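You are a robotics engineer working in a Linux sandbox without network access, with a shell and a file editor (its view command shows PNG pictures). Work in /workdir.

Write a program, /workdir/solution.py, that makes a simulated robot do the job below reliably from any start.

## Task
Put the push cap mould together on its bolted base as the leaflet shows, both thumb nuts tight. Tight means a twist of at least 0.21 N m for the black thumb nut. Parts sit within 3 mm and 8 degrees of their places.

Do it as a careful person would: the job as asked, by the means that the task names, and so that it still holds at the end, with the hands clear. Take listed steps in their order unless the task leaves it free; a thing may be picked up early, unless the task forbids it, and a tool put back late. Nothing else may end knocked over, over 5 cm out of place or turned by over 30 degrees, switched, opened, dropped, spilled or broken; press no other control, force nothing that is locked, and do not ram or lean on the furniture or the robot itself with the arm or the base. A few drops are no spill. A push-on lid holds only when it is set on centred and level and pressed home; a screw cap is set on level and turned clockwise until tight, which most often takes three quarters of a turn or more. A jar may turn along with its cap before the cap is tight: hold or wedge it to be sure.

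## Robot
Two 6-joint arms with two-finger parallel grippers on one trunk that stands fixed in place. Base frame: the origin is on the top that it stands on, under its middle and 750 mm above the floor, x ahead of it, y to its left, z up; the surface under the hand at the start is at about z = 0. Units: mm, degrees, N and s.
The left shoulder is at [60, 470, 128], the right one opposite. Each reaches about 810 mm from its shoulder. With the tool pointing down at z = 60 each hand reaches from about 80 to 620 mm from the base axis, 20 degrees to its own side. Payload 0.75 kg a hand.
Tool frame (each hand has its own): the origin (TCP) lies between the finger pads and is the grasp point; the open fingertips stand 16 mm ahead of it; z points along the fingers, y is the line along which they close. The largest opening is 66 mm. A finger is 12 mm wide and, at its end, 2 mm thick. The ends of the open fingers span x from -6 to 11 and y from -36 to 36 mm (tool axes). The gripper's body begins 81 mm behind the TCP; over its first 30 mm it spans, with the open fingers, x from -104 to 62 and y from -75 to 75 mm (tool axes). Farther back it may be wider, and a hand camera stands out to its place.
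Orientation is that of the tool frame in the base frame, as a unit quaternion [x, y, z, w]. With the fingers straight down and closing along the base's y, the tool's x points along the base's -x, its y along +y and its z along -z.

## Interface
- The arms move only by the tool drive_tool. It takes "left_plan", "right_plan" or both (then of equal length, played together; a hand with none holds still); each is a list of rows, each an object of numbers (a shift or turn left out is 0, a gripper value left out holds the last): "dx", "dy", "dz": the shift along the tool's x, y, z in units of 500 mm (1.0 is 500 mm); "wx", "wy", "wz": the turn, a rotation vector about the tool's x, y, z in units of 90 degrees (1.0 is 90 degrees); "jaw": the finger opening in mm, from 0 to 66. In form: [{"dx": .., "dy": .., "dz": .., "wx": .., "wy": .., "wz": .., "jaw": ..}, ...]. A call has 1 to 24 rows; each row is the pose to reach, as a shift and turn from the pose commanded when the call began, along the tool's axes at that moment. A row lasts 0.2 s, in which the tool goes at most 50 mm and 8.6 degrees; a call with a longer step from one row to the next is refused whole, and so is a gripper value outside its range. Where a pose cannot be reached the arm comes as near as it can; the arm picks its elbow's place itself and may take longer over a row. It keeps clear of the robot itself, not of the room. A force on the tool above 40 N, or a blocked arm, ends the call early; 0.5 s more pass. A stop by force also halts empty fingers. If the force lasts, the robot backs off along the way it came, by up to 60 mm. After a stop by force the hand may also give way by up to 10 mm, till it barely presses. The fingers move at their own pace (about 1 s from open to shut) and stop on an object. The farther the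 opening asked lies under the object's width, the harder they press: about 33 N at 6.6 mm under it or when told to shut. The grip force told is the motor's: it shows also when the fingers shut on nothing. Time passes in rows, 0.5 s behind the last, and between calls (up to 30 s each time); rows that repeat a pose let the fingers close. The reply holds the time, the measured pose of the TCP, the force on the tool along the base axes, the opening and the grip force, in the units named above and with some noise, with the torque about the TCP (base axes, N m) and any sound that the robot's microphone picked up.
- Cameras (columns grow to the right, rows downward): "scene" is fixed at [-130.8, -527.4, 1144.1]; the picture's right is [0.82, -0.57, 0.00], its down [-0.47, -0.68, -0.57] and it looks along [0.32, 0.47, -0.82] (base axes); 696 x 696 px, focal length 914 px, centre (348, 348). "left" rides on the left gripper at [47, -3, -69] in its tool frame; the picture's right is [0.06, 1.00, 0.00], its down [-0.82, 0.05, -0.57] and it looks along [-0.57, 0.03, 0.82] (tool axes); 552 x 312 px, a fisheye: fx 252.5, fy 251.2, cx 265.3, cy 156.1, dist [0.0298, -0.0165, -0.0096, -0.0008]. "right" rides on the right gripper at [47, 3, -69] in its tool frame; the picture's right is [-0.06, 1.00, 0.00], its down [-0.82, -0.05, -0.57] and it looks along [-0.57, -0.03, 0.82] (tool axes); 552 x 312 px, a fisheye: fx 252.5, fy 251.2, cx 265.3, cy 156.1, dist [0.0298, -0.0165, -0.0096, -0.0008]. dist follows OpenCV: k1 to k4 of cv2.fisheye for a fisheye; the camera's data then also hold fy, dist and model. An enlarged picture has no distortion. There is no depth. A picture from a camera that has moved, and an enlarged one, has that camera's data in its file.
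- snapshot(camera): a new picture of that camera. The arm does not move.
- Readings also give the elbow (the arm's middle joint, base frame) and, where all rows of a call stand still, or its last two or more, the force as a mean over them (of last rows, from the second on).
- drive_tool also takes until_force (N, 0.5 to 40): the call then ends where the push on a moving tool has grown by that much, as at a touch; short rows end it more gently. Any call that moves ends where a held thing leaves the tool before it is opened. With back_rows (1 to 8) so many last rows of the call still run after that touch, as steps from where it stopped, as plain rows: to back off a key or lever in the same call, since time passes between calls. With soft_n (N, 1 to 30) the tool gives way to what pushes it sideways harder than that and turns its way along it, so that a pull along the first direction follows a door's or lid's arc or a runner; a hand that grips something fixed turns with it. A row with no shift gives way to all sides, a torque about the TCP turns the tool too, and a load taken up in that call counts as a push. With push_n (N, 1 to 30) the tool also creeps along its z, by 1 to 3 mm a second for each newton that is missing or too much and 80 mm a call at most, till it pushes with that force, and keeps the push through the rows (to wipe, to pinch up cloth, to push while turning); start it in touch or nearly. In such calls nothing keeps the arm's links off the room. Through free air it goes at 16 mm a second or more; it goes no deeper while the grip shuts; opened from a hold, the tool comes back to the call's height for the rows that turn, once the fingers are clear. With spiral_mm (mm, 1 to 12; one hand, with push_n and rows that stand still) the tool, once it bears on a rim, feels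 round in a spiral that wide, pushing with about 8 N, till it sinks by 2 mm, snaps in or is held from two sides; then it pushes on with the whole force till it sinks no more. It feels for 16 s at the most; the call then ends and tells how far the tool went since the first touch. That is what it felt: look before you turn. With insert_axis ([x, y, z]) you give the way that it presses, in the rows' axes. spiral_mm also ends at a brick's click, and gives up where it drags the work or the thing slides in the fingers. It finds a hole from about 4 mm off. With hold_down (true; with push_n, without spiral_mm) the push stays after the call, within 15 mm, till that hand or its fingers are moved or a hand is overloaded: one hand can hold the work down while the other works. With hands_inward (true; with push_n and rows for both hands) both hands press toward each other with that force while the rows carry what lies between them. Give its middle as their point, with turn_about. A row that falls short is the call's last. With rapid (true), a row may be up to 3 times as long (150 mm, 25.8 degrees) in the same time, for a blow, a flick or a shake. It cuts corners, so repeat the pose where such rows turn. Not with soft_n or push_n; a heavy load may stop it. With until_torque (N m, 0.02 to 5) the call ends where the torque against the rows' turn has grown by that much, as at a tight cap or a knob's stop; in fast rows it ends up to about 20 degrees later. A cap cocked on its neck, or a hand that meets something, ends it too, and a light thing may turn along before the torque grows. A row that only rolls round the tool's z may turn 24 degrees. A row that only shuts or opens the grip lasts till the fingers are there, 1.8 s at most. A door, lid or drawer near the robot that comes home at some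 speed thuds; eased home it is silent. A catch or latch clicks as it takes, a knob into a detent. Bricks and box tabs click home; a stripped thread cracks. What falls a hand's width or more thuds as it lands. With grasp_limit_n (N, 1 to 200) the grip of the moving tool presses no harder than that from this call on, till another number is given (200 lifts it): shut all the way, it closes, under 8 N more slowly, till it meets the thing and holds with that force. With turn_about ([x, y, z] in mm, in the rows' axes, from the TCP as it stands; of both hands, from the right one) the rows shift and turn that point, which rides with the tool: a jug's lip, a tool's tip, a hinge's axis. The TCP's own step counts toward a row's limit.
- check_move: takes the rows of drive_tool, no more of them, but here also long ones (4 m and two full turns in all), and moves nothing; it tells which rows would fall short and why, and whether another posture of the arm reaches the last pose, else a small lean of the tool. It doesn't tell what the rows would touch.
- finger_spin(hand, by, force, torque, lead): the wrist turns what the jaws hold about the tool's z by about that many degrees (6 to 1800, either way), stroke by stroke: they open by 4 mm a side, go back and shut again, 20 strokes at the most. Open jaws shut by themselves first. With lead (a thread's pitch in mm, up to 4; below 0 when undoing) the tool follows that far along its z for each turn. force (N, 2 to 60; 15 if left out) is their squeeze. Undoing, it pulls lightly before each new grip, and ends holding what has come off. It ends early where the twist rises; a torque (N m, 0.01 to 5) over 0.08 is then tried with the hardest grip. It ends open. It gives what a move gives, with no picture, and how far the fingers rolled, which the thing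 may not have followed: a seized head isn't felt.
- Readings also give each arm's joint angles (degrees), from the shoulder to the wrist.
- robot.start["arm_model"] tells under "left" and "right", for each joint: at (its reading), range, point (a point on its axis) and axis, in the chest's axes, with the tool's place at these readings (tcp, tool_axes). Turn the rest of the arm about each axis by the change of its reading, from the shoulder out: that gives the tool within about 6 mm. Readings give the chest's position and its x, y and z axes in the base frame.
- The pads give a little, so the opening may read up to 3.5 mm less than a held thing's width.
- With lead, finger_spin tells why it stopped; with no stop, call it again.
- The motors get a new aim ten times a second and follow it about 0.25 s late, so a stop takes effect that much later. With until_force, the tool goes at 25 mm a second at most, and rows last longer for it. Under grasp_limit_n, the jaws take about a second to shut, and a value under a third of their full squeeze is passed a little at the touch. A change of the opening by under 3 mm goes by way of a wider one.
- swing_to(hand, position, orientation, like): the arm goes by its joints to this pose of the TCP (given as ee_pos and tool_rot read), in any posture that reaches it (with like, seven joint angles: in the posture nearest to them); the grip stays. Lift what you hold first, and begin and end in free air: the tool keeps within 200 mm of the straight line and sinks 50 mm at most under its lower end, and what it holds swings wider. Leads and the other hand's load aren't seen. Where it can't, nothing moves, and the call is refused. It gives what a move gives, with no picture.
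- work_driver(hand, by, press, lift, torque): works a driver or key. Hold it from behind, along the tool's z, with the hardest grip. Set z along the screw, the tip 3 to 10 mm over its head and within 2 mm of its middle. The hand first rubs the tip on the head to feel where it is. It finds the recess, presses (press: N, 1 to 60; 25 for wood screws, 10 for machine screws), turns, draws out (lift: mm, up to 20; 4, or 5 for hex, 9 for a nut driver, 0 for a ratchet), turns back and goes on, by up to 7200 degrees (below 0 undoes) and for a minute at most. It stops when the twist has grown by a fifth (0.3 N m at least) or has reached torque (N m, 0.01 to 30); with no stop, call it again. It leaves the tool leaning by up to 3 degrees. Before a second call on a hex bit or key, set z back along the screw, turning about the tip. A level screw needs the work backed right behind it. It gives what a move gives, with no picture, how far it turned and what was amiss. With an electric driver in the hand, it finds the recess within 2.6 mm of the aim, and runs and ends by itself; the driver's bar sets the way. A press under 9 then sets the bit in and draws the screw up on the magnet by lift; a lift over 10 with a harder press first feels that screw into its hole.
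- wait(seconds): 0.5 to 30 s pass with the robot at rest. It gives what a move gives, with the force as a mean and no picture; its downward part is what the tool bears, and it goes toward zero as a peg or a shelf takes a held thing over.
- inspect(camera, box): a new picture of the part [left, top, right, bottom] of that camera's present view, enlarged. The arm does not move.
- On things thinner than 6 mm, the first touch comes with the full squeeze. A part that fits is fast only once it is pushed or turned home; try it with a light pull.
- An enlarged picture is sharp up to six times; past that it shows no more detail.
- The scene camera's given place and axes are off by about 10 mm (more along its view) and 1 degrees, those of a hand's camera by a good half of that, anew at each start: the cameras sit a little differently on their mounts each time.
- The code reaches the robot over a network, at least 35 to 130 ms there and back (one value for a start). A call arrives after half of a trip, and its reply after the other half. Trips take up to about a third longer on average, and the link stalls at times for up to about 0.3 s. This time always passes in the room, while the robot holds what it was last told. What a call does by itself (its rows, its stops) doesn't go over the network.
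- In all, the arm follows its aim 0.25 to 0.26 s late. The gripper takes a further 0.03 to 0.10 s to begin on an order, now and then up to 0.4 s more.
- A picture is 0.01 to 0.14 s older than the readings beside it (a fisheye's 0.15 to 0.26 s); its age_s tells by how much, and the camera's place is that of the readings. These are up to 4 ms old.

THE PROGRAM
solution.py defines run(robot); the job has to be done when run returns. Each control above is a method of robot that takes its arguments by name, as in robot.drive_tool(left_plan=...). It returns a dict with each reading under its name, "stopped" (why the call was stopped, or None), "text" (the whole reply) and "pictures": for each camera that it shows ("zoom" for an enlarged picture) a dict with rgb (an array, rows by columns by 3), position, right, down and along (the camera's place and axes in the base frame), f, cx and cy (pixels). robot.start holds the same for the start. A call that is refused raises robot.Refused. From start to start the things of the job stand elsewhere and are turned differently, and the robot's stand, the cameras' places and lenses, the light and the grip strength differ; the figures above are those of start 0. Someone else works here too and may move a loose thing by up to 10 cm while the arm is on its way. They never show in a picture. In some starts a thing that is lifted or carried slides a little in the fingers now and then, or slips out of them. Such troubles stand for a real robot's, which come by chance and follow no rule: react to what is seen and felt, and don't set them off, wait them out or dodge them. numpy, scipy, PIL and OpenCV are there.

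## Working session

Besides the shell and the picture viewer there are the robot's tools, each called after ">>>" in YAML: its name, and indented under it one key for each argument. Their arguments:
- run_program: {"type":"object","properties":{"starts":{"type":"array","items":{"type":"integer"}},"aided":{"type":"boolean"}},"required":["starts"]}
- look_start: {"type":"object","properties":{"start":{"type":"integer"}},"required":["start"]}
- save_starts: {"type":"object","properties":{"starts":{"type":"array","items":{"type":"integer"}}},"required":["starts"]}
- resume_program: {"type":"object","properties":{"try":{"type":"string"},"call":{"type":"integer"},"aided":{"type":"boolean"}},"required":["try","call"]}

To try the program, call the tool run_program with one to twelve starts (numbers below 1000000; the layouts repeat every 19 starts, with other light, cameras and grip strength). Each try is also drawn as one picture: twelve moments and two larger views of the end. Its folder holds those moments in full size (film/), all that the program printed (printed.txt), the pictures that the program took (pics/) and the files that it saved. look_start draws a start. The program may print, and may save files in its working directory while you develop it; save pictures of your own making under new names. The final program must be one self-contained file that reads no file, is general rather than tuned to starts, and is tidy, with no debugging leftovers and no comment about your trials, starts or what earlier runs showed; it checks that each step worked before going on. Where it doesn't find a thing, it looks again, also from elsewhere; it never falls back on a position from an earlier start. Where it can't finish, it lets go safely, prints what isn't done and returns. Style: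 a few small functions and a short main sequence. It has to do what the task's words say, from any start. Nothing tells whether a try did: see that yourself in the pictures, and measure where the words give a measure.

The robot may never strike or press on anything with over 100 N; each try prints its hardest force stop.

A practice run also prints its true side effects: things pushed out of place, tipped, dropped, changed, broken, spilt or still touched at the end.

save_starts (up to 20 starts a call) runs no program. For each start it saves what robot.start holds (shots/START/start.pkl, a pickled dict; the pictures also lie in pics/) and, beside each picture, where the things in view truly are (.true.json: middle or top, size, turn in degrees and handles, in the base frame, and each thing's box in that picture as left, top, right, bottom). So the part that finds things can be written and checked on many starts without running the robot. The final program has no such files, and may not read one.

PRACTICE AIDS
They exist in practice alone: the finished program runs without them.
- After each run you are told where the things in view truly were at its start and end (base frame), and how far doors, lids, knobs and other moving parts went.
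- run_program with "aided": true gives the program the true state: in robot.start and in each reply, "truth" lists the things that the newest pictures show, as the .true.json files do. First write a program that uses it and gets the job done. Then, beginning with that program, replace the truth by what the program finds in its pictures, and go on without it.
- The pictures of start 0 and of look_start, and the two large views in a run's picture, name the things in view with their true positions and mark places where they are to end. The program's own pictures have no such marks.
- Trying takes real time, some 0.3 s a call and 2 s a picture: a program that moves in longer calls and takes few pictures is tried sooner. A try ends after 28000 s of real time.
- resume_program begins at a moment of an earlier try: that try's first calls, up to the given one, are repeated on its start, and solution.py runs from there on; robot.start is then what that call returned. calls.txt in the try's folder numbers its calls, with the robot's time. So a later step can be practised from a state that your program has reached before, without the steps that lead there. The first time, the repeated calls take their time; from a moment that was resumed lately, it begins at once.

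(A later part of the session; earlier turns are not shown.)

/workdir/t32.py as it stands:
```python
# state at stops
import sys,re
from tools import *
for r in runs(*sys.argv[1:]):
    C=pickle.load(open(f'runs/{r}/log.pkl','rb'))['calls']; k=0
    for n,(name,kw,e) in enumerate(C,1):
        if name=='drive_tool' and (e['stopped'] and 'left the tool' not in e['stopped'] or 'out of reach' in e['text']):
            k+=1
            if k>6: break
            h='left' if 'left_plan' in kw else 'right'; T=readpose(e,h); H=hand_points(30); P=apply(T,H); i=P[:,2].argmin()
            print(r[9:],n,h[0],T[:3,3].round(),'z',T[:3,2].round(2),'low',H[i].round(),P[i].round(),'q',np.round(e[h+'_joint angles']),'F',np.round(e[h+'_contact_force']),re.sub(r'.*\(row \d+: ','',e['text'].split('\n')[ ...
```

```bash
cd /workdir && cat src/e_bench.py src/f_scout.py
```

```text
# ---------------------------------------------------------------- what lies on the table

CELL, CORNER, CELLS = 2.5, np.array([-240., -760.]), (416, 608)
LEAFLET_SLOPE = 2.
TALL = 350.  # the height assumed for a bulky thing that is no part of the job
ROBOT = Shape([box(-240, x, -24, 24, 0, z) for x, z in ((23, 125), (14, 160), (4, 220), (-16, 600))],
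              [(0, 0, r, 0, z, r) for r, z in ((49, 54), (44, 66), (33, 100))]
              + [(60, y, r, 0, z, r) for y in (-470, 470) for r, z in ((95, 12), (68, 170))])


@dataclass(eq=False)
class Thing:
    kind: Kind
    T: np.ndarray
    score: float = 1
    handled: bool = False

    def lies_in(self, other):
        if self.kind is PIN:
            return other.kind is not RACK and norm(gap(self.T, other.T)[:2]) < 15
        foot = apply(inv(other.T) @ self.T, self.kind.face * (1, 1, 0))
        return other.kind.shape.hides(foot, np.array([0, 0, 1e4]), 4).mean() > .3


def cells(points):
    return ((points[..., :2] - CORNER) / CELL).round().clip(0, np.subtract(CELLS, 1)).astype("i4")


def widened(grid, by):
    size = 2 * round(by / CELL) + 1
    return cv2.dilate(grid.astype("f4"), cv2.getStructuringElement(cv2.MORPH_ELLIPSE, (size, size)))


def narrowed(grid, by):
    return -widened(-grid, by)


class Bench:
    """The things found so far, and a map of where the table was seen bare, covered, or covered by the leaflet."""

    def __init__(self):
        self.base, self.mould, self.things, self.mistakes = None, BASE.shape, [], []
        self.wanted = {RACK: 1} | {kind: len(kind.seats) for kind in STEPS}
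        self.ground = np.dstack([np.moveaxis(np.indices(CELLS), 0, 2) * CELL + CORNER, np.zeros(CELLS)])
        self.bare, self.covered, self.bright = np.zeros((3, *CELLS), bool)

    def standing(self, but=None):
        return [(self.mould, self.base)] + [(t.kind.shape, t.T) for t in self.things if t is not but]

    def stock(self, kind):
        return [thing for thing in self.things if thing.kind is kind]

    def missing(self):
        return [kind for kind, count in self.wanted.items() if len(self.stock(kind)) < count]

    def doubt(self, thing):
        """Strikes a thing from the stock, to be looked for anew."""
        self.things.remove(thing)
        self.mistakes.append(thing)

    def appraise(self, view, kind, guess):
        others = self.standing()
        T = view.fit(kind.shape, guess, (3, 3, 1.5, .4, .4, 3), others, (5, 3))[0]
        doubts = sum(wrong.kind is kind and norm(gap(T, wrong.T)[:2]) < 12 for wrong in self.mistakes)
        score = view.likeness(kind, T, others) - .12 * doubts
        return Thing(kind, nudged(guess, gap(T, guess) * (1, 1, 0, 0, 0, 1)), score)

    def adopt(self, candidates, least):
        """Fills the gaps in the stock with the likeliest of these, where nothing else stands."""
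        for new in sorted(candidates, key=lambda thing: -thing.score):
            if new.score > least and new.kind in self.missing() and not any(map(new.lies_in, self.things)):
                self.things.append(new)

    def strays(self, view, kind):
        """What might be a fallen part of this kind; all the more where the table was bare before."""
        vacant = self.room() > 0
        for uv in self.unexplained(view).patches():
            for T in view.postures(kind, uv):
                thing = self.appraise(view, kind, view.shifted(kind.shape, T, 5))
                thing.score += .45 * vacant[tuple(cells(corners_of(kind.shape, thing.T)).T)].mean() - .3
                yield thing

    def candidates(self, view, fallen):
        for kind, guess in self.unexplained(view).search([kind for kind in self.missing() if kind is not PIN]):
            yield self.appraise(view, kind, guess)
        if fallen and fallen.round:
            yield from self.strays(view, fallen)

    def take_stock(self, views, fallen=None):
        """Looks in these views for the missing things; one of the fallen kind may lie any way up."""
        self.adopt([thing for view in in_turn(views) for thing in self.candidates(view, fallen)], .4)
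        holes = [rack.T @ upright(x, 0, 4) for rack in self.stock(RACK) for x, *_ in RACK.shape.rims]
        self.adopt([self.appraise(view, PIN, hole) for view in in_turn(views) for hole in holes], .22)
        for view in in_turn(views):
            self.chart(view)
        self.bare |= widened(self.heights(), 8) > 0

    def unexplained(self, view):
        """The view without the things that are known."""
        for shape, T in self.standing():
            if view.sees(corners_of(shape, T)).any():
                view = view.without(shape, T)
        return view

    def chart(self, view):
        colours, seen = view.colours(self.ground), self.unexplained(view).sees(self.ground)
        self.bare |= seen & is_green(colours)
        self.covered |= seen & (self.ground[..., 0] > 130)
        self.bright |= seen & (colours.min(2) > 150)

    def heights(self, but=None):
        heights = np.zeros(CELLS, "f4")
        solids = [apply(T, c) for shape, T in self.standing(but) + [(ROBOT, pose())] for c in shape.hulls()]
        for corners in sorted(solids, key=lambda c: c[:, 2].max()):
            cv2.fillConvexPoly(heights, cv2.convexHull(cells(corners)[:, ::-1].copy()), corners[:, 2].max())
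        return heights

    def room(self):
        """How far the table is known to be free round each cell."""
        return CELL * cv2.distanceTransform((self.bare & (self.heights() == 0)).astype("u1"), cv2.DIST_L2, 5)

    def skyline(self, but=None):
        """Returns a function that tells how badly points come too near to anything but that thing."""
        covered = narrowed(widened(self.bare | ~self.covered, 8), 8) == 0
        paper = cv2.morphologyEx(widened(self.bright, 15) * covered, cv2.MORPH_OPEN, np.ones((3, 90)))
        heights = np.maximum(self.heights(but), (LEAFLET_SLOPE * CELL * np.cumsum(widened(paper, 5), 0)).clip(0, 290))
        unknown = widened(covered & (heights == 0) & (widened(paper, 20) == 0), 5)
        bulky = widened(narrowed(widened(unknown, 20), 52), 37)
        heights = np.maximum(heights, TALL * bulky)
        layers = [(widened(heights, margin), cost) for margin, cost in ((2.5, 20), (5, 2), (10, .5))]

        def crowding(points):
            at, z = tuple(cells(points).T), points[:, 2].clip(0) + 1.5
            return (sum(cost * np.tanh((layer[at] - z).max().clip(0) / 6) for layer, cost in layers)
                    + 3 * (unknown[at] * (1 - z / 200).clip(0) ** 2).max())
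        return crowding


# ---------------------------------------------------------------- getting about and finding things

CLEAR = 138.  # what travels at this height passes over the posts
VIEWPOINTS = ((140, -15), (280, 0), (420, 8), (420, 33), (420, 58), (420, 85),
              (280, 120), (280, 85), (140, 100), (140, 42), (280, 42))  # radius and bearing from a shoulder


class Scout:
    def __init__(self, robot):
        self.robot, self.bench = robot, Bench()
        self.arms = [Arm(robot, side) for side in ("left", "right")]
        self.busy, self.rounds = None, itertools.cycle(((1, 270), (.7, 220), (.87, 245)))

    def body(self, arm):
        """Points on the hand and on what it holds."""
        points = hand_points(round(arm.opening))
        if arm.held:
            points = np.vstack([points, apply(arm.held.T, arm.held.kind.shape.outline((0, 0, 0), 5)[0])])
        return points

    def aloft(self, arm, T, spare=0):
        return arm.drawn_in(raised(T, max(0, CLEAR + spare - apply(T, self.body(arm))[:, 2].min())))

    def travel(self, arm, goal, jaw=None):
        """Up, across and down to the goal, with the other arm out of the way."""
        if self.busy not in (None, arm):
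            self.park(self.busy)
        self.busy = arm
        droop = 35 if arm.held and not arm.held.kind.round else 0  # a plate may tip between the fingers
        start, end, body = self.aloft(arm, arm.tool, droop), self.aloft(arm, goal, droop), self.body(arm)
        crowding = self.bench.skyline() if self.bench.base is not None else lambda points: 0
        routes = [[arm.joints(T) for T in (start, arm.drawn_in(start, radius), arm.drawn_in(end, radius), end)]
                  for radius in (600, 450, 380, 310, 240)]
        across = min(routes, key=lambda route: round(max(crowding(apply(arm.place(joints), body))
                                                         for joints in np.linspace(*route[1:3], 20)), 1))
        arm.follow(arm.straight(arm.tool, start) + across + arm.straight(end, goal), jaw=jaw)

    def outpost(self, arm, radius, bearing, height=270):
        return upright(*arm.shoulder[:2], height, -arm.sign * bearing) @ upright(radius, 0) @ pointing()

    def park(self, arm):
        self.travel(arm, self.outpost(arm, 250, 5))
        self.busy = None

    def look(self, arm, points, margin=.05):
        return arm.look(points, margin).without(fingers(arm.opening), arm.tool)

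    def find_camera(self, arm):
        """Measures from the open fingers where the camera sits on the hand."""
        for bearing in (5, 35, 60):
            self.travel(arm, self.outpost(arm, 250, bearing), 66.)
            shape = fingers(66)
            view = arm.look(apply(arm.tool, box(-25, 8, -56, 56, -5, 16)), 0).moved(arm.mount)
            guesses = [view.slide(shape, pose(arm.mount[:3, 2] * depth), 22) for depth in range(-21, 22, 3)]
            fits = [view.fit(shape, pose(apply(T, PINCH) - PINCH), (5, 5, 5, .4, .4, .4), (), (20, 10, 5))
                    for T in guesses]
            T, share, _ = max(fits, key=lambda fit: fit[1])
            if share > .55:
                arm.mount = inv(T) @ arm.mount
                return
        raise Setback(f"the {arm.side} camera does not show the fingers")

    def glance(self, arm, tool):
        """A wide picture of the table from this pose."""
        self.travel(arm, tool, 66.)
        return self.look(arm, apply(arm.tool, [(47, -180, 270), (47, 180, 270), (-200, 0, 270)]), 0)

    def find_base(self, views):
        found = []
        for view in in_turn(views):
            for _, T in view.search([BASE]):
                T = view.fit(BASE.shape, T, (10, 10, 10, 3, 3, 3), reaches=(20, 10, 5, 3))[0]
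                found.append(Thing(BASE, T, view.proof(BASE.shape, T)))
        best = max(found, key=lambda thing: thing.score, default=None)
        if not best or best.score < .5:
            raise Setback("the base was not found")
        return upright(*best.T[:2, 3], 0, yaw_of(best.T))

    def sight_base(self, arm, base):
        """Sees the base from four sides: the joint readings, and the base as seen from the tool."""
        bearing, sightings = arm.joints(base @ pointing())[0], []
        for x, y, height, roll in ((-120, 0, 175, -80), (0, -110, 215, 0), (0, 110, 215, 0), (0, 0, 175, 80)):
            tool = upright(*base[:2, 3], 0, bearing) @ upright(x, y, height, roll) @ pointing()
            self.travel(arm, arm.drawn_in(tool, 490))
            view = self.look(arm, corners_of(BASE.shape, base), .12)
            T = base
            for yaws, heights in (((-6, -2, 2, 6), (0,)), ((-1.5, 0, 1.5), (-5, 0, 5))):
                guesses = [view.slide(BASE.shape, T @ upright(0, 0, z, yaw), 70) for yaw in yaws for z in heights]
                T, share, _ = max((view.fit(BASE.shape, guess, (10, 10, 10, 3, 3, 3), reaches=(20, 12, 8, 5, 3, 3))
                                   for guess in guesses), key=lambda fit: fit[1])
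            if share > .55:
                sightings.append((arm, arm.read, inv(arm.tool) @ T))
        if len(sightings) < 3:
            raise Setback(f"the {arm.side} camera does not show the base")
        return sightings

    def calibrate(self, base):
        """Finds the joint offsets, and the place of the base, with which all sightings agree."""
        sightings = [s for arm in self.arms[::-1] for s in self.sight_base(arm, base)]

        def misfit(x):
            self.arms[0].offsets, self.arms[1].offsets = x[:6], x[6:12]
            self.bench.base = base @ upright(x[12], x[13], 0, x[14])
            gaps = [gap(arm.place(read + arm.offsets) @ seen, self.bench.base) for arm, read, seen in sightings]
            return np.r_[x[:12] / 2.5, np.ravel(np.divide(gaps, (.7, .7, .7, .3, .3, .15)))]
        if misfit(least_squares(misfit, np.zeros(15), loss="soft_l1", f_scale=2).x).std() > 1.7:
            raise Setback("the sightings of the base disagree")
        for arm in self.arms:
            arm.usual_offsets = arm.offsets

    def viewpoints(self):
        """Arms and poses from which to see the table; from one round to the next they fan out differently."""
        fan, height = next(self.rounds)
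        return [(arm, self.outpost(arm, radius, 50 + fan * (bearing - 50), height))
                for arm in self.arms for radius, bearing in VIEWPOINTS]

    def survey(self):
        """Measures the cameras and the arms, and finds the base and the parts."""
        views, posts = [], self.viewpoints()
        self.park(self.arms[1])
        for arm in self.arms:
            self.find_camera(arm)
            views += [self.glance(*post) for post in posts if post[0] is arm]
        self.calibrate(self.find_base(views))
        self.bench.take_stock([v.moved(v.arm.place(v.read + v.arm.offsets) @ v.arm.mount) for v in views])
        self.search(self.bench.base)
        return True

    def search(self, near, fallen=None, count=None):
        """Looks for what is missing from fresh viewpoints (all, or so many), the nearest to that pose first."""
        posts = sorted(self.viewpoints(), key=lambda post: norm(gap(post[1] @ upright(-50, 0), near)[:2]))
        for arm, tool in posts[:count]:
            if self.bench.missing():
                self.bench.take_stock([self.glance(arm, tool)], fallen)
```

```bash
cd /workdir && cat src/g_plan.py src/h_fit.py
```

```text
# ---------------------------------------------------------------- choosing how to hold things

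HOPELESS = 12.  # a stance that costs more than this would hit something
HANDY = 380.    # the distance from its shoulder at which an arm works best


@dataclass(eq=False)
class Stance:
    """How an arm stands to a part: grip is the tool's pose as seen from the part."""
    cost: float
    arm: Arm
    grip: np.ndarray


def cheapest(stances):
    return min(stances, key=lambda stance: stance.cost)


def rest_for(kind, grip):
    """The most upright pose in which a part can be set down with this grip."""
    return next((rest for rest in kind.rests if 180 - tilt_of(grip) < tilt_of(rest) + 66), kind.rests[-1])


def eased(held):
    """The grip with which to set a held part down: where it hangs too steeply, the table turns it back."""
    grip, lean = inv(held.T), np.degrees(np.arctan2(held.T[0, 2], -held.T[2, 2]))
    limit = tilt_of(rest_for(held.kind, grip)) + (52 if held.kind.round else 20)
    return grip @ pose(PINCH, (0, np.clip(lean, -limit, limit) - lean, 0)) @ pose(-PINCH)


def grounding(tool):
    """How badly a leaning hand's cameras come too near to the table."""
    points = hand_points(40)
    return (max(0, 12 - apply(tool, points[points[:, 2] < -40])[:, 2].min()) / 4) ** 2


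class Planner(Scout):
    def __init__(self, robot):
        super().__init__(robot)
        self.mishaps = []

    def trouble(self, arm, kind, tool, rise, crowding):
        """What speaks against holding a part with the tool at this pose and lifting it by rise."""
        cost = arm.strain(tool) if abs(tool[2, 1]) < .15 else np.inf
        if cost < np.inf:
            hand = apply(tool, hand_points(min(66, kind.width + 14)))
            from_shoulder = norm(hand[:, :2] - arm.shoulder[:2], axis=1).min()
            cost += arm.strain(raised(tool, rise)) + crowding(hand) + (max(0, 118 - from_shoulder) / 12) ** 2
            cost += grounding(tool) + sum(norm(gap(tool, T) / (25, 25, 70, 10, 10, 25)) < 1 for T in self.mishaps)
        return cost

    def stance(self, arm, kind, T, grip, rise, crowding):
        """The best side from which to hold a part at T by this grip, so that no post hides it from the camera."""
        stances = []
        axis = apply(inv(self.bench.base) @ T, line((0, 0, 20), (0, 0, 20 + kind.height), 3)[:, :3])
        for yaw in range(0, 360, 15 if kind.round else 180):
            tool = T @ upright(0, 0, 0, yaw) @ grip
            tool = raised(tool, max(0, 7.8 - apply(tool, PINCH)[2]))
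            cost = self.trouble(arm, kind, tool, rise, crowding)
            if cost < np.inf and (T[2, 3] < 10 or kind.round and kind.seats != NUT.seats):
                eye = apply(inv(self.bench.base) @ raised(tool, 20), arm.mount[:3, 3])
                cost += 3 * BASE.shape.hides(axis, eye, 6).mean() + 12 * BASE.shape.hides(axis, eye, 1).mean() ** 2
            stances.append(Stance(cost, arm, inv(T) @ tool))
        return cheapest(stances)

    def plan(self, thing, seat):
        """How to take a thing; and how to take it anew, if it must first be set down on the way to its seat."""
        kind, crowding, options = thing.kind, self.bench.skyline(thing), []
        leans = (-12, -20, -28, -36) + (0, 6, 12, 20, 28, 36) * (kind is not PIN)
        for arm, lean, shift in itertools.product(self.arms, leans, (0,) if kind.round else (0, -32, 32)):
            grip = upright(shift, 0) @ grasp(kind, lean)
            take = self.stance(arm, kind, thing.T, grip, 35, crowding)
            put = self.stance(arm, kind, seat, grip, CLEAR - kind.level, crowding)
            take.cost += (lean / 25) ** 2 + abs(shift) / 10
            put.cost += (lean / 30) ** 2 + abs(shift) / 10
            options.append((take, put))
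        take, put = min(options, key=lambda pair: pair[0].cost + pair[1].cost)
        first, last = (cheapest(stances) for stances in zip(*options))
        if first.cost + last.cost > 2 * HOPELESS:
            self.bench.doubt(thing)
            raise Setback(f"no way was found to reach the {kind.name}")
        if take.cost + put.cost <= first.cost + last.cost + (10 if kind is PIN or thing.handled else 1.5):
            return take, None
        return first, last

    def plan_righting(self, thing):
        """How to take a fallen thing so as to give it a quarter turn; or, failing that, to lay it more handily."""
        kind, crowding, tilt, options = thing.kind, self.bench.skyline(thing), tilt_of(thing.T), []
        for arm, side, lean in itertools.product(self.arms, (1, -1), (0, 15, -15, *range(30, 60, 4))):
            take = self.stance(arm, kind, thing.T, grasp(kind, side * (tilt - lean)), 35, crowding)
            rest, grip = rest_for(kind, take.grip), eased(Thing(kind, inv(take.grip)))
            put = self.stance(arm, kind, upright(*arm.shoulder[:2] + (HANDY, 0)) @ rest, grip, 35, lambda points: 0)
            take.cost += put.cost + norm(gap(grip, take.grip)[3:]) / 4 + HOPELESS * (tilt - tilt_of(rest) < 45)
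            options.append((take, Stance(0, arm, grasp(kind, -tilt_of(rest) / 1.65))))
        take, then = min(options, key=lambda pair: pair[0].cost)
        if take.cost > 3 * HOPELESS:
            self.bench.doubt(thing)
            raise Setback(f"no way was found to reach the fallen {kind.name}")
        return take, then

    def free_spot(self, arm, then):
        """A pose on the bare table for the held part, from which it can be taken with that stance."""
        kind, crowding = arm.held.kind, self.bench.skyline()
        spots = self.bench.ground[::8, ::8][self.bench.room()[::8, ::8] > (40 if kind.round else 50)]
        stances = Stance(0, arm, eased(arm.held)), then
        reach = np.max([abs(norm(spots[:, :2] - s.arm.shoulder[:2], axis=1) - HANDY) for s in stances], 0)
        footprint, options = kind.shape.outline((0, 0, 0), 5)[0] * (1.15, 1.3, 1), []
        for x, y, _ in spots[np.argsort(reach)[:60]]:
            spot = upright(x, y, 0, arm.joints(upright(x, y) @ pointing())[0]) @ rest_for(kind, stances[0].grip)
            down, up = (self.stance(s.arm, kind, spot, s.grip, 70, crowding) for s in stances)
            cost = down.cost + up.cost + crowding(apply(spot, footprint)) + norm(gap(spot, self.bench.base)[:2]) / 500
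            options.append((cost, spot @ down.grip @ inv(stances[0].grip)))
        cost, spot = min(options, key=lambda option: option[0], default=(np.inf, None))
        if cost > 2 * HOPELESS:
            raise Setback(f"there is no room to set the {kind.name} down")
        return spot


# ---------------------------------------------------------------- putting parts in place

AHEAD = (20, -50, 25), (20, 50, 25), (-45, 0, 0), (45, 0, 100)  # the fingertips and what lies below them
TIGHT = .21  # N m


class Fitter(Planner):
    def inspect_thing(self, arm, thing):
        """Measures a thing's pose from close by; after a mishap it may lie otherwise than was thought."""
        kind, others, fits = thing.kind, self.bench.standing(thing), []
        view = self.look(arm, corners_of(kind.shape, thing.T), .15)
        postures = view.postures(kind, view.project(apply(thing.T, (0, 0, kind.height / 2))))
        for T in (thing.T, *(postures if kind.round and self.mishaps else ())):
            T = view.shifted(kind.shape, T, 16, others)
            T = view.fit(kind.shape, T, (3, 3, 1, .3, .3, 3), others, (16, 8, 4))[0]
            fits.append(Thing(kind, T, view.proof(kind.shape, T, others) - .07 * bool(fits)))
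        best = max(fits, key=lambda fit: fit.score)
        if best.score < .3 + .1 * abs(best.T[2, 2]):
            self.bench.doubt(thing)
            raise Setback(f"the {kind.name} is not where it was")
        turn, thing.T = tilt_of(inv(thing.T) @ best.T), best.T
        if turn > 12:
            raise Setback(f"the {kind.name} lies another way")

    def measure_hold(self, arm):
        """Measures how the held part lies between the fingers, where it may have slid and turned."""
        picture = arm.look(apply(arm.tool, AHEAD))
        held, view = arm.held, picture.moved(arm.mount)
        others = [(self.bench.mould, inv(arm.tool) @ raised(self.bench.base, -1.5)), (fingers(arm.opening - 1), pose())]
        pinch = apply(inv(held.T), PINCH) * (1 - held.kind.round, 0, 1)
        shape, guess = Shape().joined(held.kind.shape, *-pinch), held.T @ pose(pinch)
        axis, kept = (guess[:3, 2], (1, 0, 1)) if held.kind.round else (guess[:3, 1], (0, 1, 0))
        guess = nudged(guess, np.r_[0, -guess[1, 3], 0, swing(axis, axis * kept)])
        count = len(view.agreement(shape, guess, others))

        def merit(T):
            agreement = view.agreement(shape, T, others)
            return agreement.sum() / max(len(agreement), .8 * count) - norm(gap(T, guess)) / 400 + .04 * (T is firm)
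        T = firm = view.fit(shape, guess, (1.5, .7, 1, .5, 1.5, .5), others, (20, 10, 5, 4))[0]
        if merit(firm) < .76 or norm(gap(firm, guess)) > 3:
            for slides, turns in ((range(-9, 10, 3), range(-30, 31, 6)), ((-2, -1, 0, 1, 2), (-3, -1.5, 0, 1.5, 3))):
                starts = [nudged(T, np.r_[.8 * slide, 0, .6 * slide, 0, turn, 0]) for slide in slides for turn in turns]
                fits = [view.fit(shape, start, (2, .7, 3, .5, 3, .5), others, (16, 8, 4))[0] for start in starts]
                T = max(T, *fits, key=merit)
        if merit(T) < .35:
            raise Setback(f"the {held.kind.name} does not lie in the fingers as it should")
        held.T = T @ pose(-pinch)
        return picture.without(fingers(arm.opening), arm.tool)

    def locate_mould(self, arm, view, part, T):
        """Corrects the arm by where the mould shows in this view, past a part at T."""
        mould, base = self.bench.mould, self.bench.base
        view = view.without(part.shape, T, 5)
        guesses = [base @ pose((x, y, 0)) for x in (-2.5, 0, 2.5) for y in (-2.5, 0, 2.5)]
        fits = [view.fit(mould, T, (2, 2, 2, .5, .5, .5), reaches=(14, 7, 4, 3)) for T in guesses]
        seen, share, _ = max(fits, key=lambda fit: fit[1] - norm(gap(fit[0], base)[:3]) / 200)
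        if share < .35:
            raise Setback("the mould does not look as it should")
        seen, _, information = view.fit(mould, seen, (2, 2, 2, .5, .5, .5), reaches=(3,))
        arm.correct(seen, base, information)

    def confirm(self, arm, kind, seat):
        """Looks whether a part sits in its seat."""
        view = self.look(arm, corners_of(kind.shape, seat), .2)
        others = [(self.bench.mould, raised(self.bench.base, -1.5))]
        fits = [view.fit(kind.shape, T, (1.5, 1.5, 1.5, .5, .5, .5), others, (12, 6, 3))[0]
                for T in (seat, view.slide(kind.shape, seat, 3, others))]
        return any(all(abs(gap(raised(T, 2), seat)[:3]) < (3.5, 3.5, 5)) and view.proof(kind.shape, T, others) > .5
                   for T in fits)

    def visit(self, kind, seat, grips):
        """Brings an empty hand over a seat and corrects it by sight; returns the arm and its pose for a grip."""
        crowding = self.bench.skyline()
        stance = cheapest(self.stance(arm, kind, seat, grip, 45, crowding) for arm in self.arms for grip in grips)
        arm, tool = stance.arm, seat @ stance.grip
        self.travel(arm, raised(tool, 45), min(66., kind.width + 30.))
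        self.locate_mould(arm, self.look(arm, apply(arm.tool, AHEAD)), kind, seat)
        return arm, tool

    def seated(self, kind, seat):
        """Looks from two sides whether a part that has left the hand is in its seat."""
        return any(self.confirm(self.visit(kind, seat, [grasp(kind, lean)])[0], kind, seat) for lean in (0, -14))

    def pick(self, thing, stance):
        arm, kind = stance.arm, thing.kind
        above = corners_of(kind.shape, thing.T)[:, 2].max() - apply(thing.T @ stance.grip, PINCH)[2] + 13
        lookout = arm.drawn_in(thing.T @ stance.grip @ pose((0, 0, -above - (35 if kind.round else 55))))
        try:
            self.travel(arm, lookout, min(66., kind.width + 30.))
        except Bump:
            self.mishaps.append(thing.T @ stance.grip)
            self.bench.doubt(thing)
            raise
        self.inspect_thing(arm, thing)
        tool = thing.T @ stance.grip
        arm.settle(raised(tool, above), min(66., kind.width + 14.))
        arm.take(kind, tool)
        arm.held = Thing(kind, inv(arm.tool) @ thing.T)
        self.bench.things.remove(thing)
        arm.move(raised(tool, 30), 12)

    def release(self, arm, kind, rise):
        arm.held = None
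        arm.press(1)
        arm.jaws(min(66, kind.width + 14))
        arm.move(raised(arm.tool, rise), 15)

    def set_down(self, arm, then):
        """Stands the held part on the table, to be taken anew with that stance."""
        held, spot = arm.held, self.free_spot(arm, then)
        self.travel(arm, arm.drawn_in(raised(spot @ eased(held), 70)))
        with contextlib.suppress(Setback):
            self.measure_hold(arm)
        if self.trouble(arm, held.kind, spot @ eased(held), 30, self.bench.skyline()) > HOPELESS:
            spot = self.free_spot(arm, then)
            self.travel(arm, raised(spot @ eased(held), 70))
        arm.settle(raised(spot @ eased(held), 7))
        for depth in (8, 5):
            arm.press(depth)
        self.release(arm, held.kind, 30)
        self.bench.things.append(Thing(held.kind, spot, handled=True))

    def vantage(self, arm, tool):
        """A place beside the mould from which the camera sees it past a held plate."""
        crowding, body = self.bench.skyline(), self.body(arm)
        places = [self.aloft(arm, tool @ pose((35, side, 0))) for side in (-125, 125)]
        return min(places, key=lambda T: arm.strain(raised(T, -5)) + crowding(apply(T, body)))

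    def hover(self, arm, seat):
        """Brings the held part over its seat, by sight, and returns the tool pose that seats it."""
        kind = arm.held.kind
        tool, first = seat @ inv(arm.held.T), kind.entries[0]
        self.travel(arm, raised(tool, first + 18) if kind.round else self.vantage(arm, tool))
        view = self.measure_hold(arm)
        goal = seat @ inv(arm.held.T)
        if self.trouble(arm, kind, goal, first + 10, self.bench.skyline()) > HOPELESS:
            raise Setback(f"the {kind.name} has slid too far in the fingers")
        view = view if kind.round else self.look(arm, corners_of(BASE.shape, self.bench.base))
        self.locate_mould(arm, view, kind, arm.tool @ arm.held.T)
        if not kind.round:
            arm.move(self.aloft(arm, upright(*gap(arm.tool, goal)[:3]) @ goal))
            arm.move(self.aloft(arm, goal))
        arm.settle(raised(goal, first + 8))
        return goal

    def lower(self, arm, goal, entry):
        """Lowers the held part to an entry at this height above the goal and works it in; False if it is held up."""
        def height():
            return -arm.miss(goal)[2]
        for level in np.linspace(height(), entry + 4, max(0, int((height() - entry + 31) / 20)))[1:]:
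            arm.move(raised(goal, level), 7, free=False)
            if height() > level + 8:
                break
        if entry and 1 < height() - entry < 12:
            arm.creep(raised(goal, entry + 2), yaw_within=2 if arm.held.kind.round else .45)
        passed = entry - 3 if entry else 2.8
        for radius in (0, 0, 1.5, 2.5):
            arm.press(np.clip(height() - entry, 0, 4) + 5, .75 * arm.miss(goal)[:2] * (entry > 0))
            if radius and height() > passed:
                arm.rock(radius)
            if height() < passed:
                return True
        return False

    def insert(self, arm, seat):
        """Seats the held part; where it is held up, lifts it and aims again."""
        kind, grip = arm.held.kind, inv(arm.held.T)
        seat = seat @ self.stance(arm, kind, seat, grip, kind.entries[0] + 18, self.bench.skyline()).grip @ arm.held.T
        for _ in range(4):
            goal = self.hover(arm, seat)
            all(self.lower(arm, goal, entry) for entry in (*kind.entries, 0))
            self.measure_hold(arm)
            if arm.miss(seat @ inv(arm.held.T))[2] > -3:
                return
            arm.move(raised(goal, kind.entries[0] + 18), 7)
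        raise Setback(f"the {kind.name} does not go in")

    def deliver(self, kind, seat):
        """Takes a part to its seat, or one stage toward it; True once it is seen to sit there."""
        last = self.mishaps[-1] if self.mishaps else self.bench.base
        if kind in self.bench.missing():
            if self.mishaps and norm(gap(last, seat)[:2]) < 40 and self.seated(kind, seat):
                return True
            for count in (4, 4, None, None, None):
                self.search(last, kind, count)
        if kind in self.bench.missing():
            raise Defeat(f"a {kind.name} was not found")
        outward = gap(seat, self.bench.base)[:2]
        thing = max(self.bench.stock(kind), key=lambda t: (t.handled, t.T[:2, 3] @ outward))
        take, then = self.plan(thing, seat) if tilt_of(thing.T) < 45 else self.plan_righting(thing)
        self.pick(thing, take)
        if then:
            self.set_down(take.arm, then)
            return False
        self.insert(take.arm, seat)
        self.release(take.arm, kind, 45)
        if not self.confirm(take.arm, kind, seat):
            raise Setback(f"the {kind.name} does not sit in its place")
        return True

    def grip_nut(self, arm, middle, roll):
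        """Takes the nut on its post afresh: centred, deep, and with the wrist at this roll."""
        tool = middle @ upright(0, 0, 0, roll - arm.joints(middle)[5])
        if arm.miss(tool)[2] > -15:
            arm.jaws(48)
            arm.move(raised(arm.tool, 24), 15)
        arm.settle(raised(tool, 22), 42.)
        arm.take(NUT, tool)

    def run_down(self, arm, middle):
        """Spins the nut down, stroke by stroke, till it resists; returns the wrist's own friction."""
        drags = [.16]
        self.grip_nut(arm, raised(middle, 3), 0)
        for _ in range(14):
            arm.roll(-140 - arm.read[5], 38, 0)
            drag = arm.roll(280, until_torque=.12)
            if drag > .3:
                break
            drags.append(drag)
            if norm(gap(middle, arm.tool)[:3] / (3.5, 3.5, 7)) > 1:
                self.grip_nut(arm, raised(middle, 2), 0)
        return np.median(drags)

    def tighten(self, arm, friction):
        """Turns on by degrees, till the nut is well tight or the fingers roll off it; returns the twist reached."""
        start, twists = arm.tool, [0, 0]
        while len(twists) < 20 and min(twists[-2:]) < 1.7 * TIGHT and norm(gap(arm.tool, start)[:2]) < 2.5:
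            twists.append(np.nan_to_num(arm.roll(3), posinf=0) - friction)
        return max(map(min, itertools.pairwise(twists)))

    def screw(self, seat):
        """Turns a nut that rests on its thread till it is tight, with a margin as wide as the grip allows."""
        (arm, middle), twists = self.visit(NUT, seat, [grasp(NUT, 0, 0)]), [0]
        for roll in range(-20, 30, 7):
            if max(twists) < TIGHT / 2:
                friction = self.run_down(arm, middle)
            self.grip_nut(arm, middle, roll)
            twists.append(self.tighten(arm, friction))
            if max(twists) > TIGHT * max(1.1, 1.8 - .15 * len(twists)):
                self.release(arm, NUT, 45)
                return self.confirm(arm, NUT, seat)
        raise Setback("the thumb nut does not get tight")

    def recover(self):
        """Frees the hand after a setback; what it still holds goes back on the table."""
        arm = self.busy
        self.mishaps.append(arm.tool)
        if not (arm.held and arm.grips(arm.held.kind)):
            arm.held = None
            arm.jaws(min(66, arm.opening + 16))
        arm.move(self.aloft(arm, arm.tool), 10)
        arm.offsets = arm.usual_offsets
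        if arm.held:
            self.set_down(arm, Stance(0, arm, grasp(arm.held.kind, -12)))

    def persist(self, step, *args):
        """Repeats a step till it has worked; gives up sooner where the hand keeps running against something."""
        setback, patience = None, 16
        while patience > 0:
            try:
                if setback and self.busy:
                    self.recover()
                setback = None
                for arm in self.arms:
                    arm.offsets = arm.usual_offsets
                if step(*args):
                    return
            except (Setback, self.robot.Refused) as error:
                setback = error
            patience -= 5 if isinstance(setback, Bump) else 1
        raise Defeat(setback or "a step did not work however often it was tried")

    def fit_part(self, kind, x):
        seat, self.mishaps = self.bench.base @ upright(x, 0, kind.level), []
        self.persist(self.deliver, kind, raised(seat, kind.thread))
        if kind.thread:
            self.persist(self.screw, seat)
        self.bench.mould = self.bench.mould.joined(kind.shape, x, 0, kind.level)
        self.bench.wanted[kind] -= 1

    def withdraw(self):
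        """Puts down what is still held and takes the hands clear."""
        if self.busy and self.busy.tool[2, 3] < 160 or any(arm.held for arm in self.arms):
            self.recover()
        if self.busy:
            self.park(self.busy)
        return True


def run(robot):
    fitter, to_do = Fitter(robot), [(kind, x) for kind in STEPS for x in kind.seats]
    try:
        fitter.persist(fitter.survey)
        while to_do:
            fitter.fit_part(*to_do[0])
            del to_do[0]
        print("The mould is put together and both thumb nuts are tight.")
    except Defeat as reason:
        print(f"Stopped: {reason}. Not fitted: {', '.join(kind.name for kind, _ in to_do)}.")
    try:
        fitter.persist(fitter.withdraw)
    except Defeat as reason:
        print(f"A hand is not clear: {reason}.")
```

```bash
cd /workdir && cat ov.py; cat devwrap.py; python3 t32.py 034; ls runs/034_start11 | head; ls runs/034_start11/pics | sed -n '50,75p' | tr '\n' ' '
```

```text
# ov.py RUN cols size call... : pictures of these calls with the fits drawn in
import sys,os
from ana import *
d=pickle.load(open(f'runs/{sys.argv[1]}/log.pkl','rb')); ims=[]; size=int(sys.argv[3]); k=size/552
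if os.path.exists('v/a.jpg'): os.remove('v/a.jpg')
for a in sys.argv[4:]:
    if '_' in a: d=pickle.load(open(f'runs/{a}/log.pkl','rb')); continue
    n=int(a); im=cv2.resize(cv2.imdecode(d['calls'][n-1][2]['pic']['rgb'],1),(size,size),interpolation=cv2.INTER_CUBIC if k>1 else cv2.INTER_AREA)
    for (m,(uv,nn),q),c in zip([f for f in d['fits'] if f[0]==n][-4:],((0,255,255),(255,0,255),(255,255,0),(255,128,0))):
        for u in uv: cv2.circle(im,tuple(int(x) for x in (u+.5)*k),0 if k<1.3 else 1,c,-1)
    cv2.putText(im,a,(5,18),0,.6,(255,255,0),1); ims.append(im)
show(tile(ims,int(sys.argv[2])))

# ================= dev only
import pickle, time as _time, traceback, os
np.set_printoptions(precision=2, suppress=True, linewidth=220)
_LOG=None; _T0=_time.time()
def log(*a):
    global _LOG
    if _LOG is None: _LOG=open('log.txt','w')
    print(*a,file=_LOG,flush=True)
class Proxy:
    def __init__(s,robot):
        s._r=robot; s.start=robot.start; s.Refused=robot.Refused; s.n=0; s.calls=[]; s.truth=_things(robot.start.get('truth')); s.truth0=s.truth; s.last=robot.start; Proxy.it=s
    def __getattr__(s,name):
        if name.startswith('_'): raise AttributeError(name)
        def call(**kw):
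            s.n+=1
            r=getattr(s._r,name)(**kw)
            e={k:v for k,v in r.items() if k!='pictures'}
            if name=='inspect':
                s.truth=_things(r.get('truth')); p=r['pictures']['zoom']
                e['pic']=dict(p,rgb=cv2.imencode('.jpg',p['rgb'],[cv2.IMWRITE_JPEG_QUALITY,97,cv2.IMWRITE_JPEG_SAMPLING_FACTOR,cv2.IMWRITE_JPEG_SAMPLING_FACTOR_444])[1])
            elif name!='check_move':
                s.last=r
                extra=[l for l in r['text'].split('\n') if not l.startswith(('left_','right_','chest','time_s','left joints allow','right joints allow'))]
                extra=[l for l in extra if 'joints allow' not in l and l.strip()]
                if extra: log('  #%d %s TEXT'%(s.n,name),' '.join(extra)[:500])
            s.calls.append((name,kw,e)); return r
        return call
    def __reduce__(s): return (int,(0,))
def _things(T): return T['things'] if isinstance(T,dict) else (T or [])
def wrap(cls,name,after=None,before=None):
    f=getattr(cls,name,None)
    if f is None: return
    def g(*a,**k):
        if before: before(*a,**k)
        r=f(*a,**k)
        if after: after(r,*a,**k)
        return r
    setattr(cls,name,g)
def _follow(r,arm,route,pace=45,**k):
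    L=Proxy.it.last; log('  #%d t%.0f %s p%d'%(Proxy.it.n,L['time_s'],arm.side[0],pace),(arm.tool@arm.held.T if arm.held else arm.tool)[:3,3].round(1),'err',gap(arm.tool,arm.place(route[-1])).round(1),'F',L[arm.side+'_contact_force'],'o',arm.opening)
wrap(Arm,'follow',_follow)
wrap(Arm,'jaws',lambda r,arm,o,**k:log('  #%d jaws'%Proxy.it.n,o,'->',arm.opening,Proxy.it.last[arm.side+'_grip_force'],arm.tool[:3,3].round(1)))
_V=[0]
def _look(v,arm,*a,**k):
    _V[0]=v; v.n=Proxy.it.n; near=[t for t in Proxy.it.truth if norm(np.array(t['centre'])-arm.tool[:3,3])<(45 if arm.held else 100)]
    log('  #%d look f%.0f'%(v.n,v.f),*['| %s %s y%s t%s'%(t['name'][:12],t['centre'],t['yaw'],t['tilt']) for t in near if not arm.held or t['name']==arm.held.kind.name][:3])
wrap(Arm,'look',_look)
_FITS=[]; _QUIET=[0]
def _fit(r,v,shape,guess,spread,others=(),*a,**k):
    if _QUIET[0]: return
    log('    fit %.2f'%r[1],r[0][:3,3].round(1),'d',gap(r[0],guess)); _FITS.append((v.n,v.edges(shape,r[0],others)[1:],r[1]))
wrap(View,'fit',_fit)
def quiet(cls,name):
    f=getattr(cls,name,None)
    def g(*a,**k):
        _QUIET[0]+=1
        try: return f(*a,**k)
        finally: _QUIET[0]-=1
    if f: setattr(cls,name,g)
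wrap(Arm,'correct',lambda r,a,seen,true,*x:log('    mould',gap(seen,true),'doff',a.offsets-a.usual_offsets))
for _n in('inspect_thing','measure_hold','locate_mould','find_camera','find_base','sight_base'): quiet(Fitter,_n)
quiet(Bench,'take_stock')
wrap(Bench,'take_stock',lambda r,b,v,*x:log('STOCK',len(v),[k.name for k in b.missing()],*['%s %s t%.0f %.2f;'%(t.kind.name[-9:],t.T[:2,3].round(),tilt_of(t.T),t.score) for t in b.things[-(20 if len(v)>1 else 1):]]))
wrap(Fitter,'sight_base',lambda r,*a:log('sightings',len(r)))
wrap(Fitter,'calibrate',lambda r,f,*a:log('CAL',*[(a.offsets,a.mount[:3,3]) for a in f.arms],f.bench.base[:2,3],yaw_of(f.bench.base)))
wrap(Arm,'creep',lambda r,a,goal,*x,**k:log('  crept',-a.miss(goal)[:3],gap(a.tool,goal)[3:]))
wrap(Arm,'rock',lambda r,a,x:log('  #%d rock'%Proxy.it.n,x,apply(a.tool,a.held.T[:3,3]).round(1)))
_H=[0]
wrap(Fitter,'measure_hold',lambda v,f,a:(log('    hold %.2f'%v.moved(a.mount).proof(a.held.kind.shape,a.held.T),gap(a.held.T@inv(_H[0])@pose((3,0,10)),pose((3,0,10)))),_FITS.append((v.n,v.moved(a.mount).edges(a.held.kind.shape,a.held.T)[1:],0))),lambda f,a:_H.__setitem__(0,a.held.T))
wrap(Fitter,'lower',lambda r,f,a,goal,h:log('  lower',round(h,1),r,apply(a.tool,a.held.T[:3,3])-apply(goal,a.held.T[:3,3])-(0,0,h),gap(a.tool,goal)[3:]))
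wrap(Arm,'roll',lambda r,a,by,*x,**k:log('  #%d roll %.1f -> %.2f'%(Proxy.it.n,by,r),a.tool[:3,3].round(1),a.opening,Proxy.it.last[a.side+'_grip_force']))
wrap(Fitter,'confirm',lambda r,*a:log('  CONFIRM',r))
_CASES=[]; _IDX=[0]
def case(tag,f,a,kind,**k): _CASES.append(dict(tag=tag,n=Proxy.it.n,tool=a.tool,mount=a.mount,opening=a.opening,base=f.bench.base,idx=_IDX[0],kind=kind and kind.name,**k))
wrap(Fitter,'measure_hold',lambda v,f,a:case('hold',f,a,a.held.kind,before=_H[0],T=a.held.T))
wrap(Fitter,'confirm',lambda r,f,a,kind,seat:case('confirm',f,a,kind,T=seat))
_insp=Fitter.inspect_thing
def _inspect(f,a,t):
    T=t.T
    try: _insp(f,a,t)
    finally:
        case('close',f,a,t.kind,T=t.T); v=_V[0].without(fingers(a.opening),a.tool); log('    close %.2f'%v.proof(t.kind.shape,t.T),t.T[:3,3].round(1),'t%.0f'%tilt_of(t.T),'d',gap(t.T,T).round(1)); _FITS.append((v.n,v.edges(t.kind.shape,t.T)[1:],0))
Fitter.inspect_thing=_inspect
wrap(Bench,'chart',lambda r,b,v:_CASES.append(dict(tag='survey',n=v.n,tool=v.T@inv(v.arm.mount),mount=v.arm.mount,opening=66,base=b.base,idx=_IDX[0])))
def _st(s): return '%s c%.1f lean%.0f'%(s.arm.side,s.cost,np.degrees(np.arctan2(s.grip[2,0],-s.grip[2,2])))
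wrap(Fitter,'plan',lambda r,f,t,seat,*a:log('PLAN',t.kind.name,t.T[:3,3].round(),_st(r[0]),r[1] and _st(r[1])))
wrap(Fitter,'plan_righting',lambda r,f,t:log('PLAN',t.kind.name,t.T[:3,3].round(),'tilt %.0f'%tilt_of(t.T),_st(r[0])))
def _check(f,kind,x,*a):
    _IDX[0]=ORDER.index((kind,x))
    log('PART',kind.name,x,'call',Proxy.it.n,'real %.0f cpu %.0f'%(_time.time()-_T0,_time.process_time()),*[a.slack for a in f.arms]); os.makedirs('ck',exist_ok=True)
    b=f.bench; pickle.dump(dict(arms=[dict({k:v for k,v in vars(a).items() if k not in('robot','friction','lens','held')},lens=dict(a.lens,rgb=np.zeros((312,552,0)))) for a in f.arms],busy=f.busy and f.busy.side,base=b.base,things=[(t.kind.name,t.T,t.score) for t in b.things],maps=np.packbits([b.bare,b.covered,b.bright]),next=(kind.name,x)),open('ck/%d.pkl'%Proxy.it.n,'wb'))
wrap(Fitter,'fit_part',before=_check)
KINDS={k.name:k for k in (*STEPS,RACK)}
ORDER=[(k,x) for k in STEPS for x in k.seats]
def restore(robot,path):
    d=pickle.load(open(path,'rb')); f=Fitter.__new__(Fitter); f.robot=robot; f.mishaps=[]; f.rounds=itertools.cycle(((1,270),(.7,220),(.87,245))); f.bench=b=Bench(); f.arms=[]
    for e in d['arms']:
        a=Arm.__new__(Arm); a.__dict__.update(e); a.robot=robot; a.held=None; f.arms.append(a)
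    f.busy={a.side:a for a in f.arms}.get(d['busy']); b.base=d['base']; b.things=[Thing(KINDS[n],T,s) for n,T,s in d['things']]
    b.bare,b.covered,b.bright=np.unpackbits(d['maps']).reshape(3,*CELLS).astype(bool)
    i=[(k.name,x) for k,x in ORDER].index(d['next'])
    for k,x in ORDER[:i]: b.mould=b.mould.joined(k.shape,x,0,k.level); b.wanted[k]-=1
    return f,i
def truth_stock(f,views):
    T=list(Proxy.it.truth0)
    for name,kw,e in Proxy.it.calls:
        for t in _things(e.get('truth')):
            if not any(norm(np.subtract(t['centre'],u['centre']))<5 for u in T): T.append(t)
    f.bench.things=[Thing(KINDS[t['name']],upright(*t['centre'][:2],t['foot_top_z'][0],0 if KINDS[t['name']].round else t['yaw'])) for t in T if t['name'] in KINDS]
    p=min((t.T for t in f.bench.things if t.kind is PIN),key=lambda T:T[1,3]); f.bench.things.append(Thing(RACK,upright(*p[:2,3],0,90)))
    log('stock',len(f.bench.things))
_print=print
def print(*a,**k):
    if 'file' in k: return _print(*a,**k)
    log('PRINT',*a); _print(*[str(x)[:110] for x in a])
def guarded(main):
    def run(robot):
        P=Proxy(robot)
        try: main(P)
        except Exception as e: log(traceback.format_exc()); print('ERR',repr(e)[:200])
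        finally:
            pickle.dump(dict(calls=P.calls,fits=_FITS,cases=_CASES,start=dict(robot.start,pictures={k:dict(p,rgb=np.zeros((*p['rgb'].shape[:2],0))) for k,p in robot.start.get('pictures',{}).items()})),open('log.pkl','wb'))
            log('END real %.0f cpu %.0f'%(_time.time()-_T0,_time.process_time()))
    return run
def _setback(s,*a): Exception.__init__(s,*a); log('SETBACK #%d part %d'%(Proxy.it.n,_IDX[0]+1),*a)
Setback.__init__=_setback
wrap(Fitter,'tighten',lambda r,f,a,fr:log('  TWIST %.2f friction %.2f'%(r,fr)))
wrap(View,'likeness',lambda r,*a:_QUIET[0] or log('    like %.2f'%r))
11 129 l [500. 647. 120.] z [ 0.03 -0.74 -0.67] low [  8. -16.  16.] [485. 641. 101.] q [ -37.   42.    0.   58.   40.  107. -128.] F [-12. -10.  -1.] 
11 148 l [497. 629. 119.] z [ 0.16 -0.64 -0.75] low [-2. 16. 16.] [484. 617. 105.] q [-35.  32.   0.  74.  38.  91.  59.] F [-8. -5.  0.] 
11 191 l [508. 630. 128.] z [ 0.22 -0.74 -0.64] low [  8. -16.  16.] [495. 620. 110.] q [ -37.   35.    0.   72.   46.   95. -123.] F [-2. -4.  1.] 
18 209 r [ 314. -652.  182.] z [ 0.46  0.62 -0.63] low [  8. -16.  16.] [ 329. -657.  163.] q [ -62.    2.    0.  111.   44.   93. -113.] F [ 2. -4.  2.] 
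18 286 l [515. 489. 125.] z [-0.15 -0.77 -0.62] low [  8. -16.  16.] [499. 486. 107.] q [ -20.   37.    0.   70.   44.  102. -129.] F [-2. -2.  2.] 
9 94 l [110.  -7. 164.] z [ 0.68  0.1  -0.73] low [  8. -16.  16.] [115. -22. 146.] q [100.  31.   0.  67. -41.  96. 103.] F [ 2. 13. -2.] chest axes: [[1.0, 0.0, 0.0], [0.0, 1.0, 0.0], [0.0, 0.0, 1.
9 97 l [ 77.  59. 159.] z [ 0.74  0.01 -0.67] low [ 8. 16. 16.] [ 83.  75. 142.] q [108.  18.   0.  91. -45.  90. 117.] F [ 2.  9. -0.] chest axes: [[1.0, 0.0, 0.0], [0.0, 1.0, 0.0], [0.0, 0.0, 1.
9 99 l [ 77.  58. 159.] z [ 0.75  0.01 -0.66] low [ 8. 16. 16.] [ 83.  74. 142.] q [108.  19.   0.  91. -45.  90. 117.] F [ 4.  9. -2.] chest axes: [[1.0, 0.0, 0.0], [0.0, 1.0, 0.0], [0.0, 0.0, 1.
9 102 l [ 79.  55. 163.] z [ 0.74  0.02 -0.67] low [ 8. 16. 16.] [ 85.  71. 146.] q [107.  19.   0.  90. -45.  90. 116.] F [ 3. 10. -1.] chest axes: [[1.0, 0.0, 0.0], [0.0, 1.0, 0.0], [0.0, 0.0, 1.
9 105 l [ 80.  56. 162.] z [ 0.75  0.01 -0.66] low [ 8. 16. 16.] [ 86.  72. 145.] q [107.  19.   0.  90. -45.  90. 117.] F [ 4.  9. -1.] chest axes: [[1.0, 0.0, 0.0], [0.0, 1.0, 0.0], [0.0, 0.0, 1.
9 108 l [ 78.  56. 162.] z [ 0.74  0.   -0.67] low [ 8. 16. 16.] [ 84.  72. 145.] q [108.  18.   0.  90. -45.  90. 117.] F [ 4. 10. -1.] chest axes: [[1.0, 0.0, 0.0], [0.0, 1.0, 0.0], [0.0, 0.0, 1.
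calls.txt
film
film.png
log.pkl
log.txt
pics
printed.txt
solution.py
055_zoom.png 058_zoom.json 058_zoom.png 061_zoom.json 061_zoom.png 064_zoom.json 064_zoom.png 066_zoom.json 066_zoom.png 069_zoom.json 069_zoom.png 071_zoom.json 071_zoom.png 078_zoom.json 078_zoom.png 081_zoom.json 081_zoom.png 083_zoom.json 083_zoom.png 086_zoom.json 086_zoom.png 089_zoom.json 089_zoom.png 091_zoom.json 091_zoom.png 094_zoom.json 
```

```bash
cd /workdir && cat replay.py; cat t41.py; cat sm.sh; cat tidy.py; cat ed.py
```

```text
import sys,os,glob
for f in sorted(glob.glob('/workdir/src/*.py')): exec(compile(open(f).read(),f,'exec'))
import pickle
np.set_printoptions(precision=2,suppress=True,linewidth=200)
class Replay:
    class Refused(Exception): pass
    def __init__(s,run):
        d=pickle.load(open(f'/workdir/runs/{run}/log.pkl','rb')); s.calls=d['calls']; s.start=d['start']; s.n=0; s.d=d
    def nxt(s):
        return next(i for i in range(s.n,len(s.calls)) if s.calls[i][0]=='inspect')
    def drive_tool(s,**k): return dict(s.calls[s.nxt()-1][2],stopped=None,text='')
    def inspect(s,**k):
        s.n=s.nxt()+1; p=s.calls[s.n-1][2]['pic']; return dict(pictures=dict(zoom=dict(p,rgb=cv2.imdecode(p['rgb'],1))))
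# offline survey on logged runs: weakest true scores, strongest phantoms
exec(open('/workdir/replay.py').read())
K={k.name:k for k in(*STEPS,RACK)}
for r in sorted(glob.glob('runs/'+sys.argv[1]))[int(sys.argv[2])::2]:
    if not os.path.exists(r+'/log.pkl'): continue
    d=pickle.load(open(r+'/log.pkl','rb')); b=Bench(); V=[]
    for c in [c for c in d['cases'] if c['tag']=='survey'][:22]:
        p=d['calls'][c['n']-1][2]['pic']; V.append(View(dict(p,rgb=cv2.imdecode(p['rgb'],1)),c['tool']@c['mount']).without(fingers(66),c['tool'])); b.base=c['base']
    old=pickle.load(open(min(glob.glob(r+'/ck/*.pkl'),key=lambda p:int(os.path.basename(p)[:-4])),'rb'))['things']
    C=[]; ad=b.adopt; b.adopt=lambda c,l:(C.extend(c),ad(c,l)); b.take_stock(V)
    s=lambda t:'%s %.2f'%(t.kind.name[-9:],t.score)
    ph=max((t for t in C if t.kind is not PIN and not any(map(t.lies_in,b.things))),key=lambda t:t.score)
    print(r[14:],[k.name for k in b.missing()],'low',s(min((t for t in b.things if t.kind is not PIN),key=lambda t:t.score)),'| ph',s(ph),ph.T[:2,3].round(),*['NEW '+s(t)+str(t.T[:2,3].round()) for t in b.things if not any(n==t.kind.name and norm(gap(T,t.T)[:2])<10 for n,T,_ in old)],flush=True)
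#!/bin/sh
for r in runs/$1_*; do echo "== $r parts $(grep -c '^PART' $r/log.txt) conf $(grep -c 'CONFIRM True' $r/log.txt) rocks $(grep -c 'rock' $r/log.txt) lowerF $(grep -c 'lower.*False' $r/log.txt) twist $(grep TWIST $r/log.txt | awk '{printf $2" "}') $(grep END $r/log.txt)"; grep -E "SETBACK|Error" $r/log.txt | sed 's/; the comm.*//' | cut -c1-130 | head -${2:-3}; done
import ast,re,collections
s=open('/workdir/solution.py').read(); t=ast.parse(s)
print('long',[i+1 for i,l in enumerate(s.split('\n')) if len(l)>120 or l!=l.rstrip()])
uses=collections.Counter([n.id for n in ast.walk(t) if isinstance(n,ast.Name) and isinstance(n.ctx,ast.Load)]+[n.attr for n in ast.walk(t) if isinstance(n,ast.Attribute) and isinstance(n.ctx,ast.Load)])
defs=[n.name for n in ast.walk(t) if isinstance(n,(ast.FunctionDef,ast.ClassDef))]+[n.id for n in ast.walk(t) if isinstance(n,ast.Name) and isinstance(n.ctx,ast.Store)]+[n.attr for n in ast.walk(t) if isinstance(n,ast.Attribute) and isinstance(n.ctx,ast.Store)]+[(a.asname or a.name) for n in ast.walk(t) if isinstance(n,(ast.Import,ast.ImportFrom)) for a in n.names]
print('unused',{d for d in defs if not uses[d]})
for f in ast.walk(t):
    if isinstance(f,ast.FunctionDef):
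        ld={n.id for n in ast.walk(f) if isinstance(n,ast.Name) and isinstance(n.ctx,ast.Load)}
        u=({a.arg for a in f.args.args}|{n.id for n in ast.walk(f) if isinstance(n,ast.Name)})-ld-{'self','_'}
        if u: print(f.name,u)
print('longest',sorted([(f.end_lineno-f.lineno+1,f.name) for f in ast.walk(t) if isinstance(f,ast.FunctionDef)])[-4:])
print(re.findall(r'.*(?:truth|open\(|debug|trial|aided|pickle|print\().*',s))
def sub(f,*pairs):
    f=f if f.startswith('/') else '/workdir/src/'+f; s=open(f).read()
    for a,b in zip(pairs[::2],pairs[1::2]):
        assert s.count(a)==1,(f,a,s.count(a)); s=s.replace(a,b)
    open(f,'w').write(s)
def redef(f,name,text):
    """replaces a function or method"""
    import ast
    f='/workdir/src/'+f; s=open(f).read(); L=s.split('\n')
    n=[x for x in ast.walk(ast.parse(s)) if isinstance(x,ast.FunctionDef) and x.name==name]; assert len(n)==1,(name,len(n))
    L[n[0].lineno-1:n[0].end_lineno+(not text)]=text.strip('\n').split('\n') if text else []
    open(f,'w').write('\n'.join(L))
```

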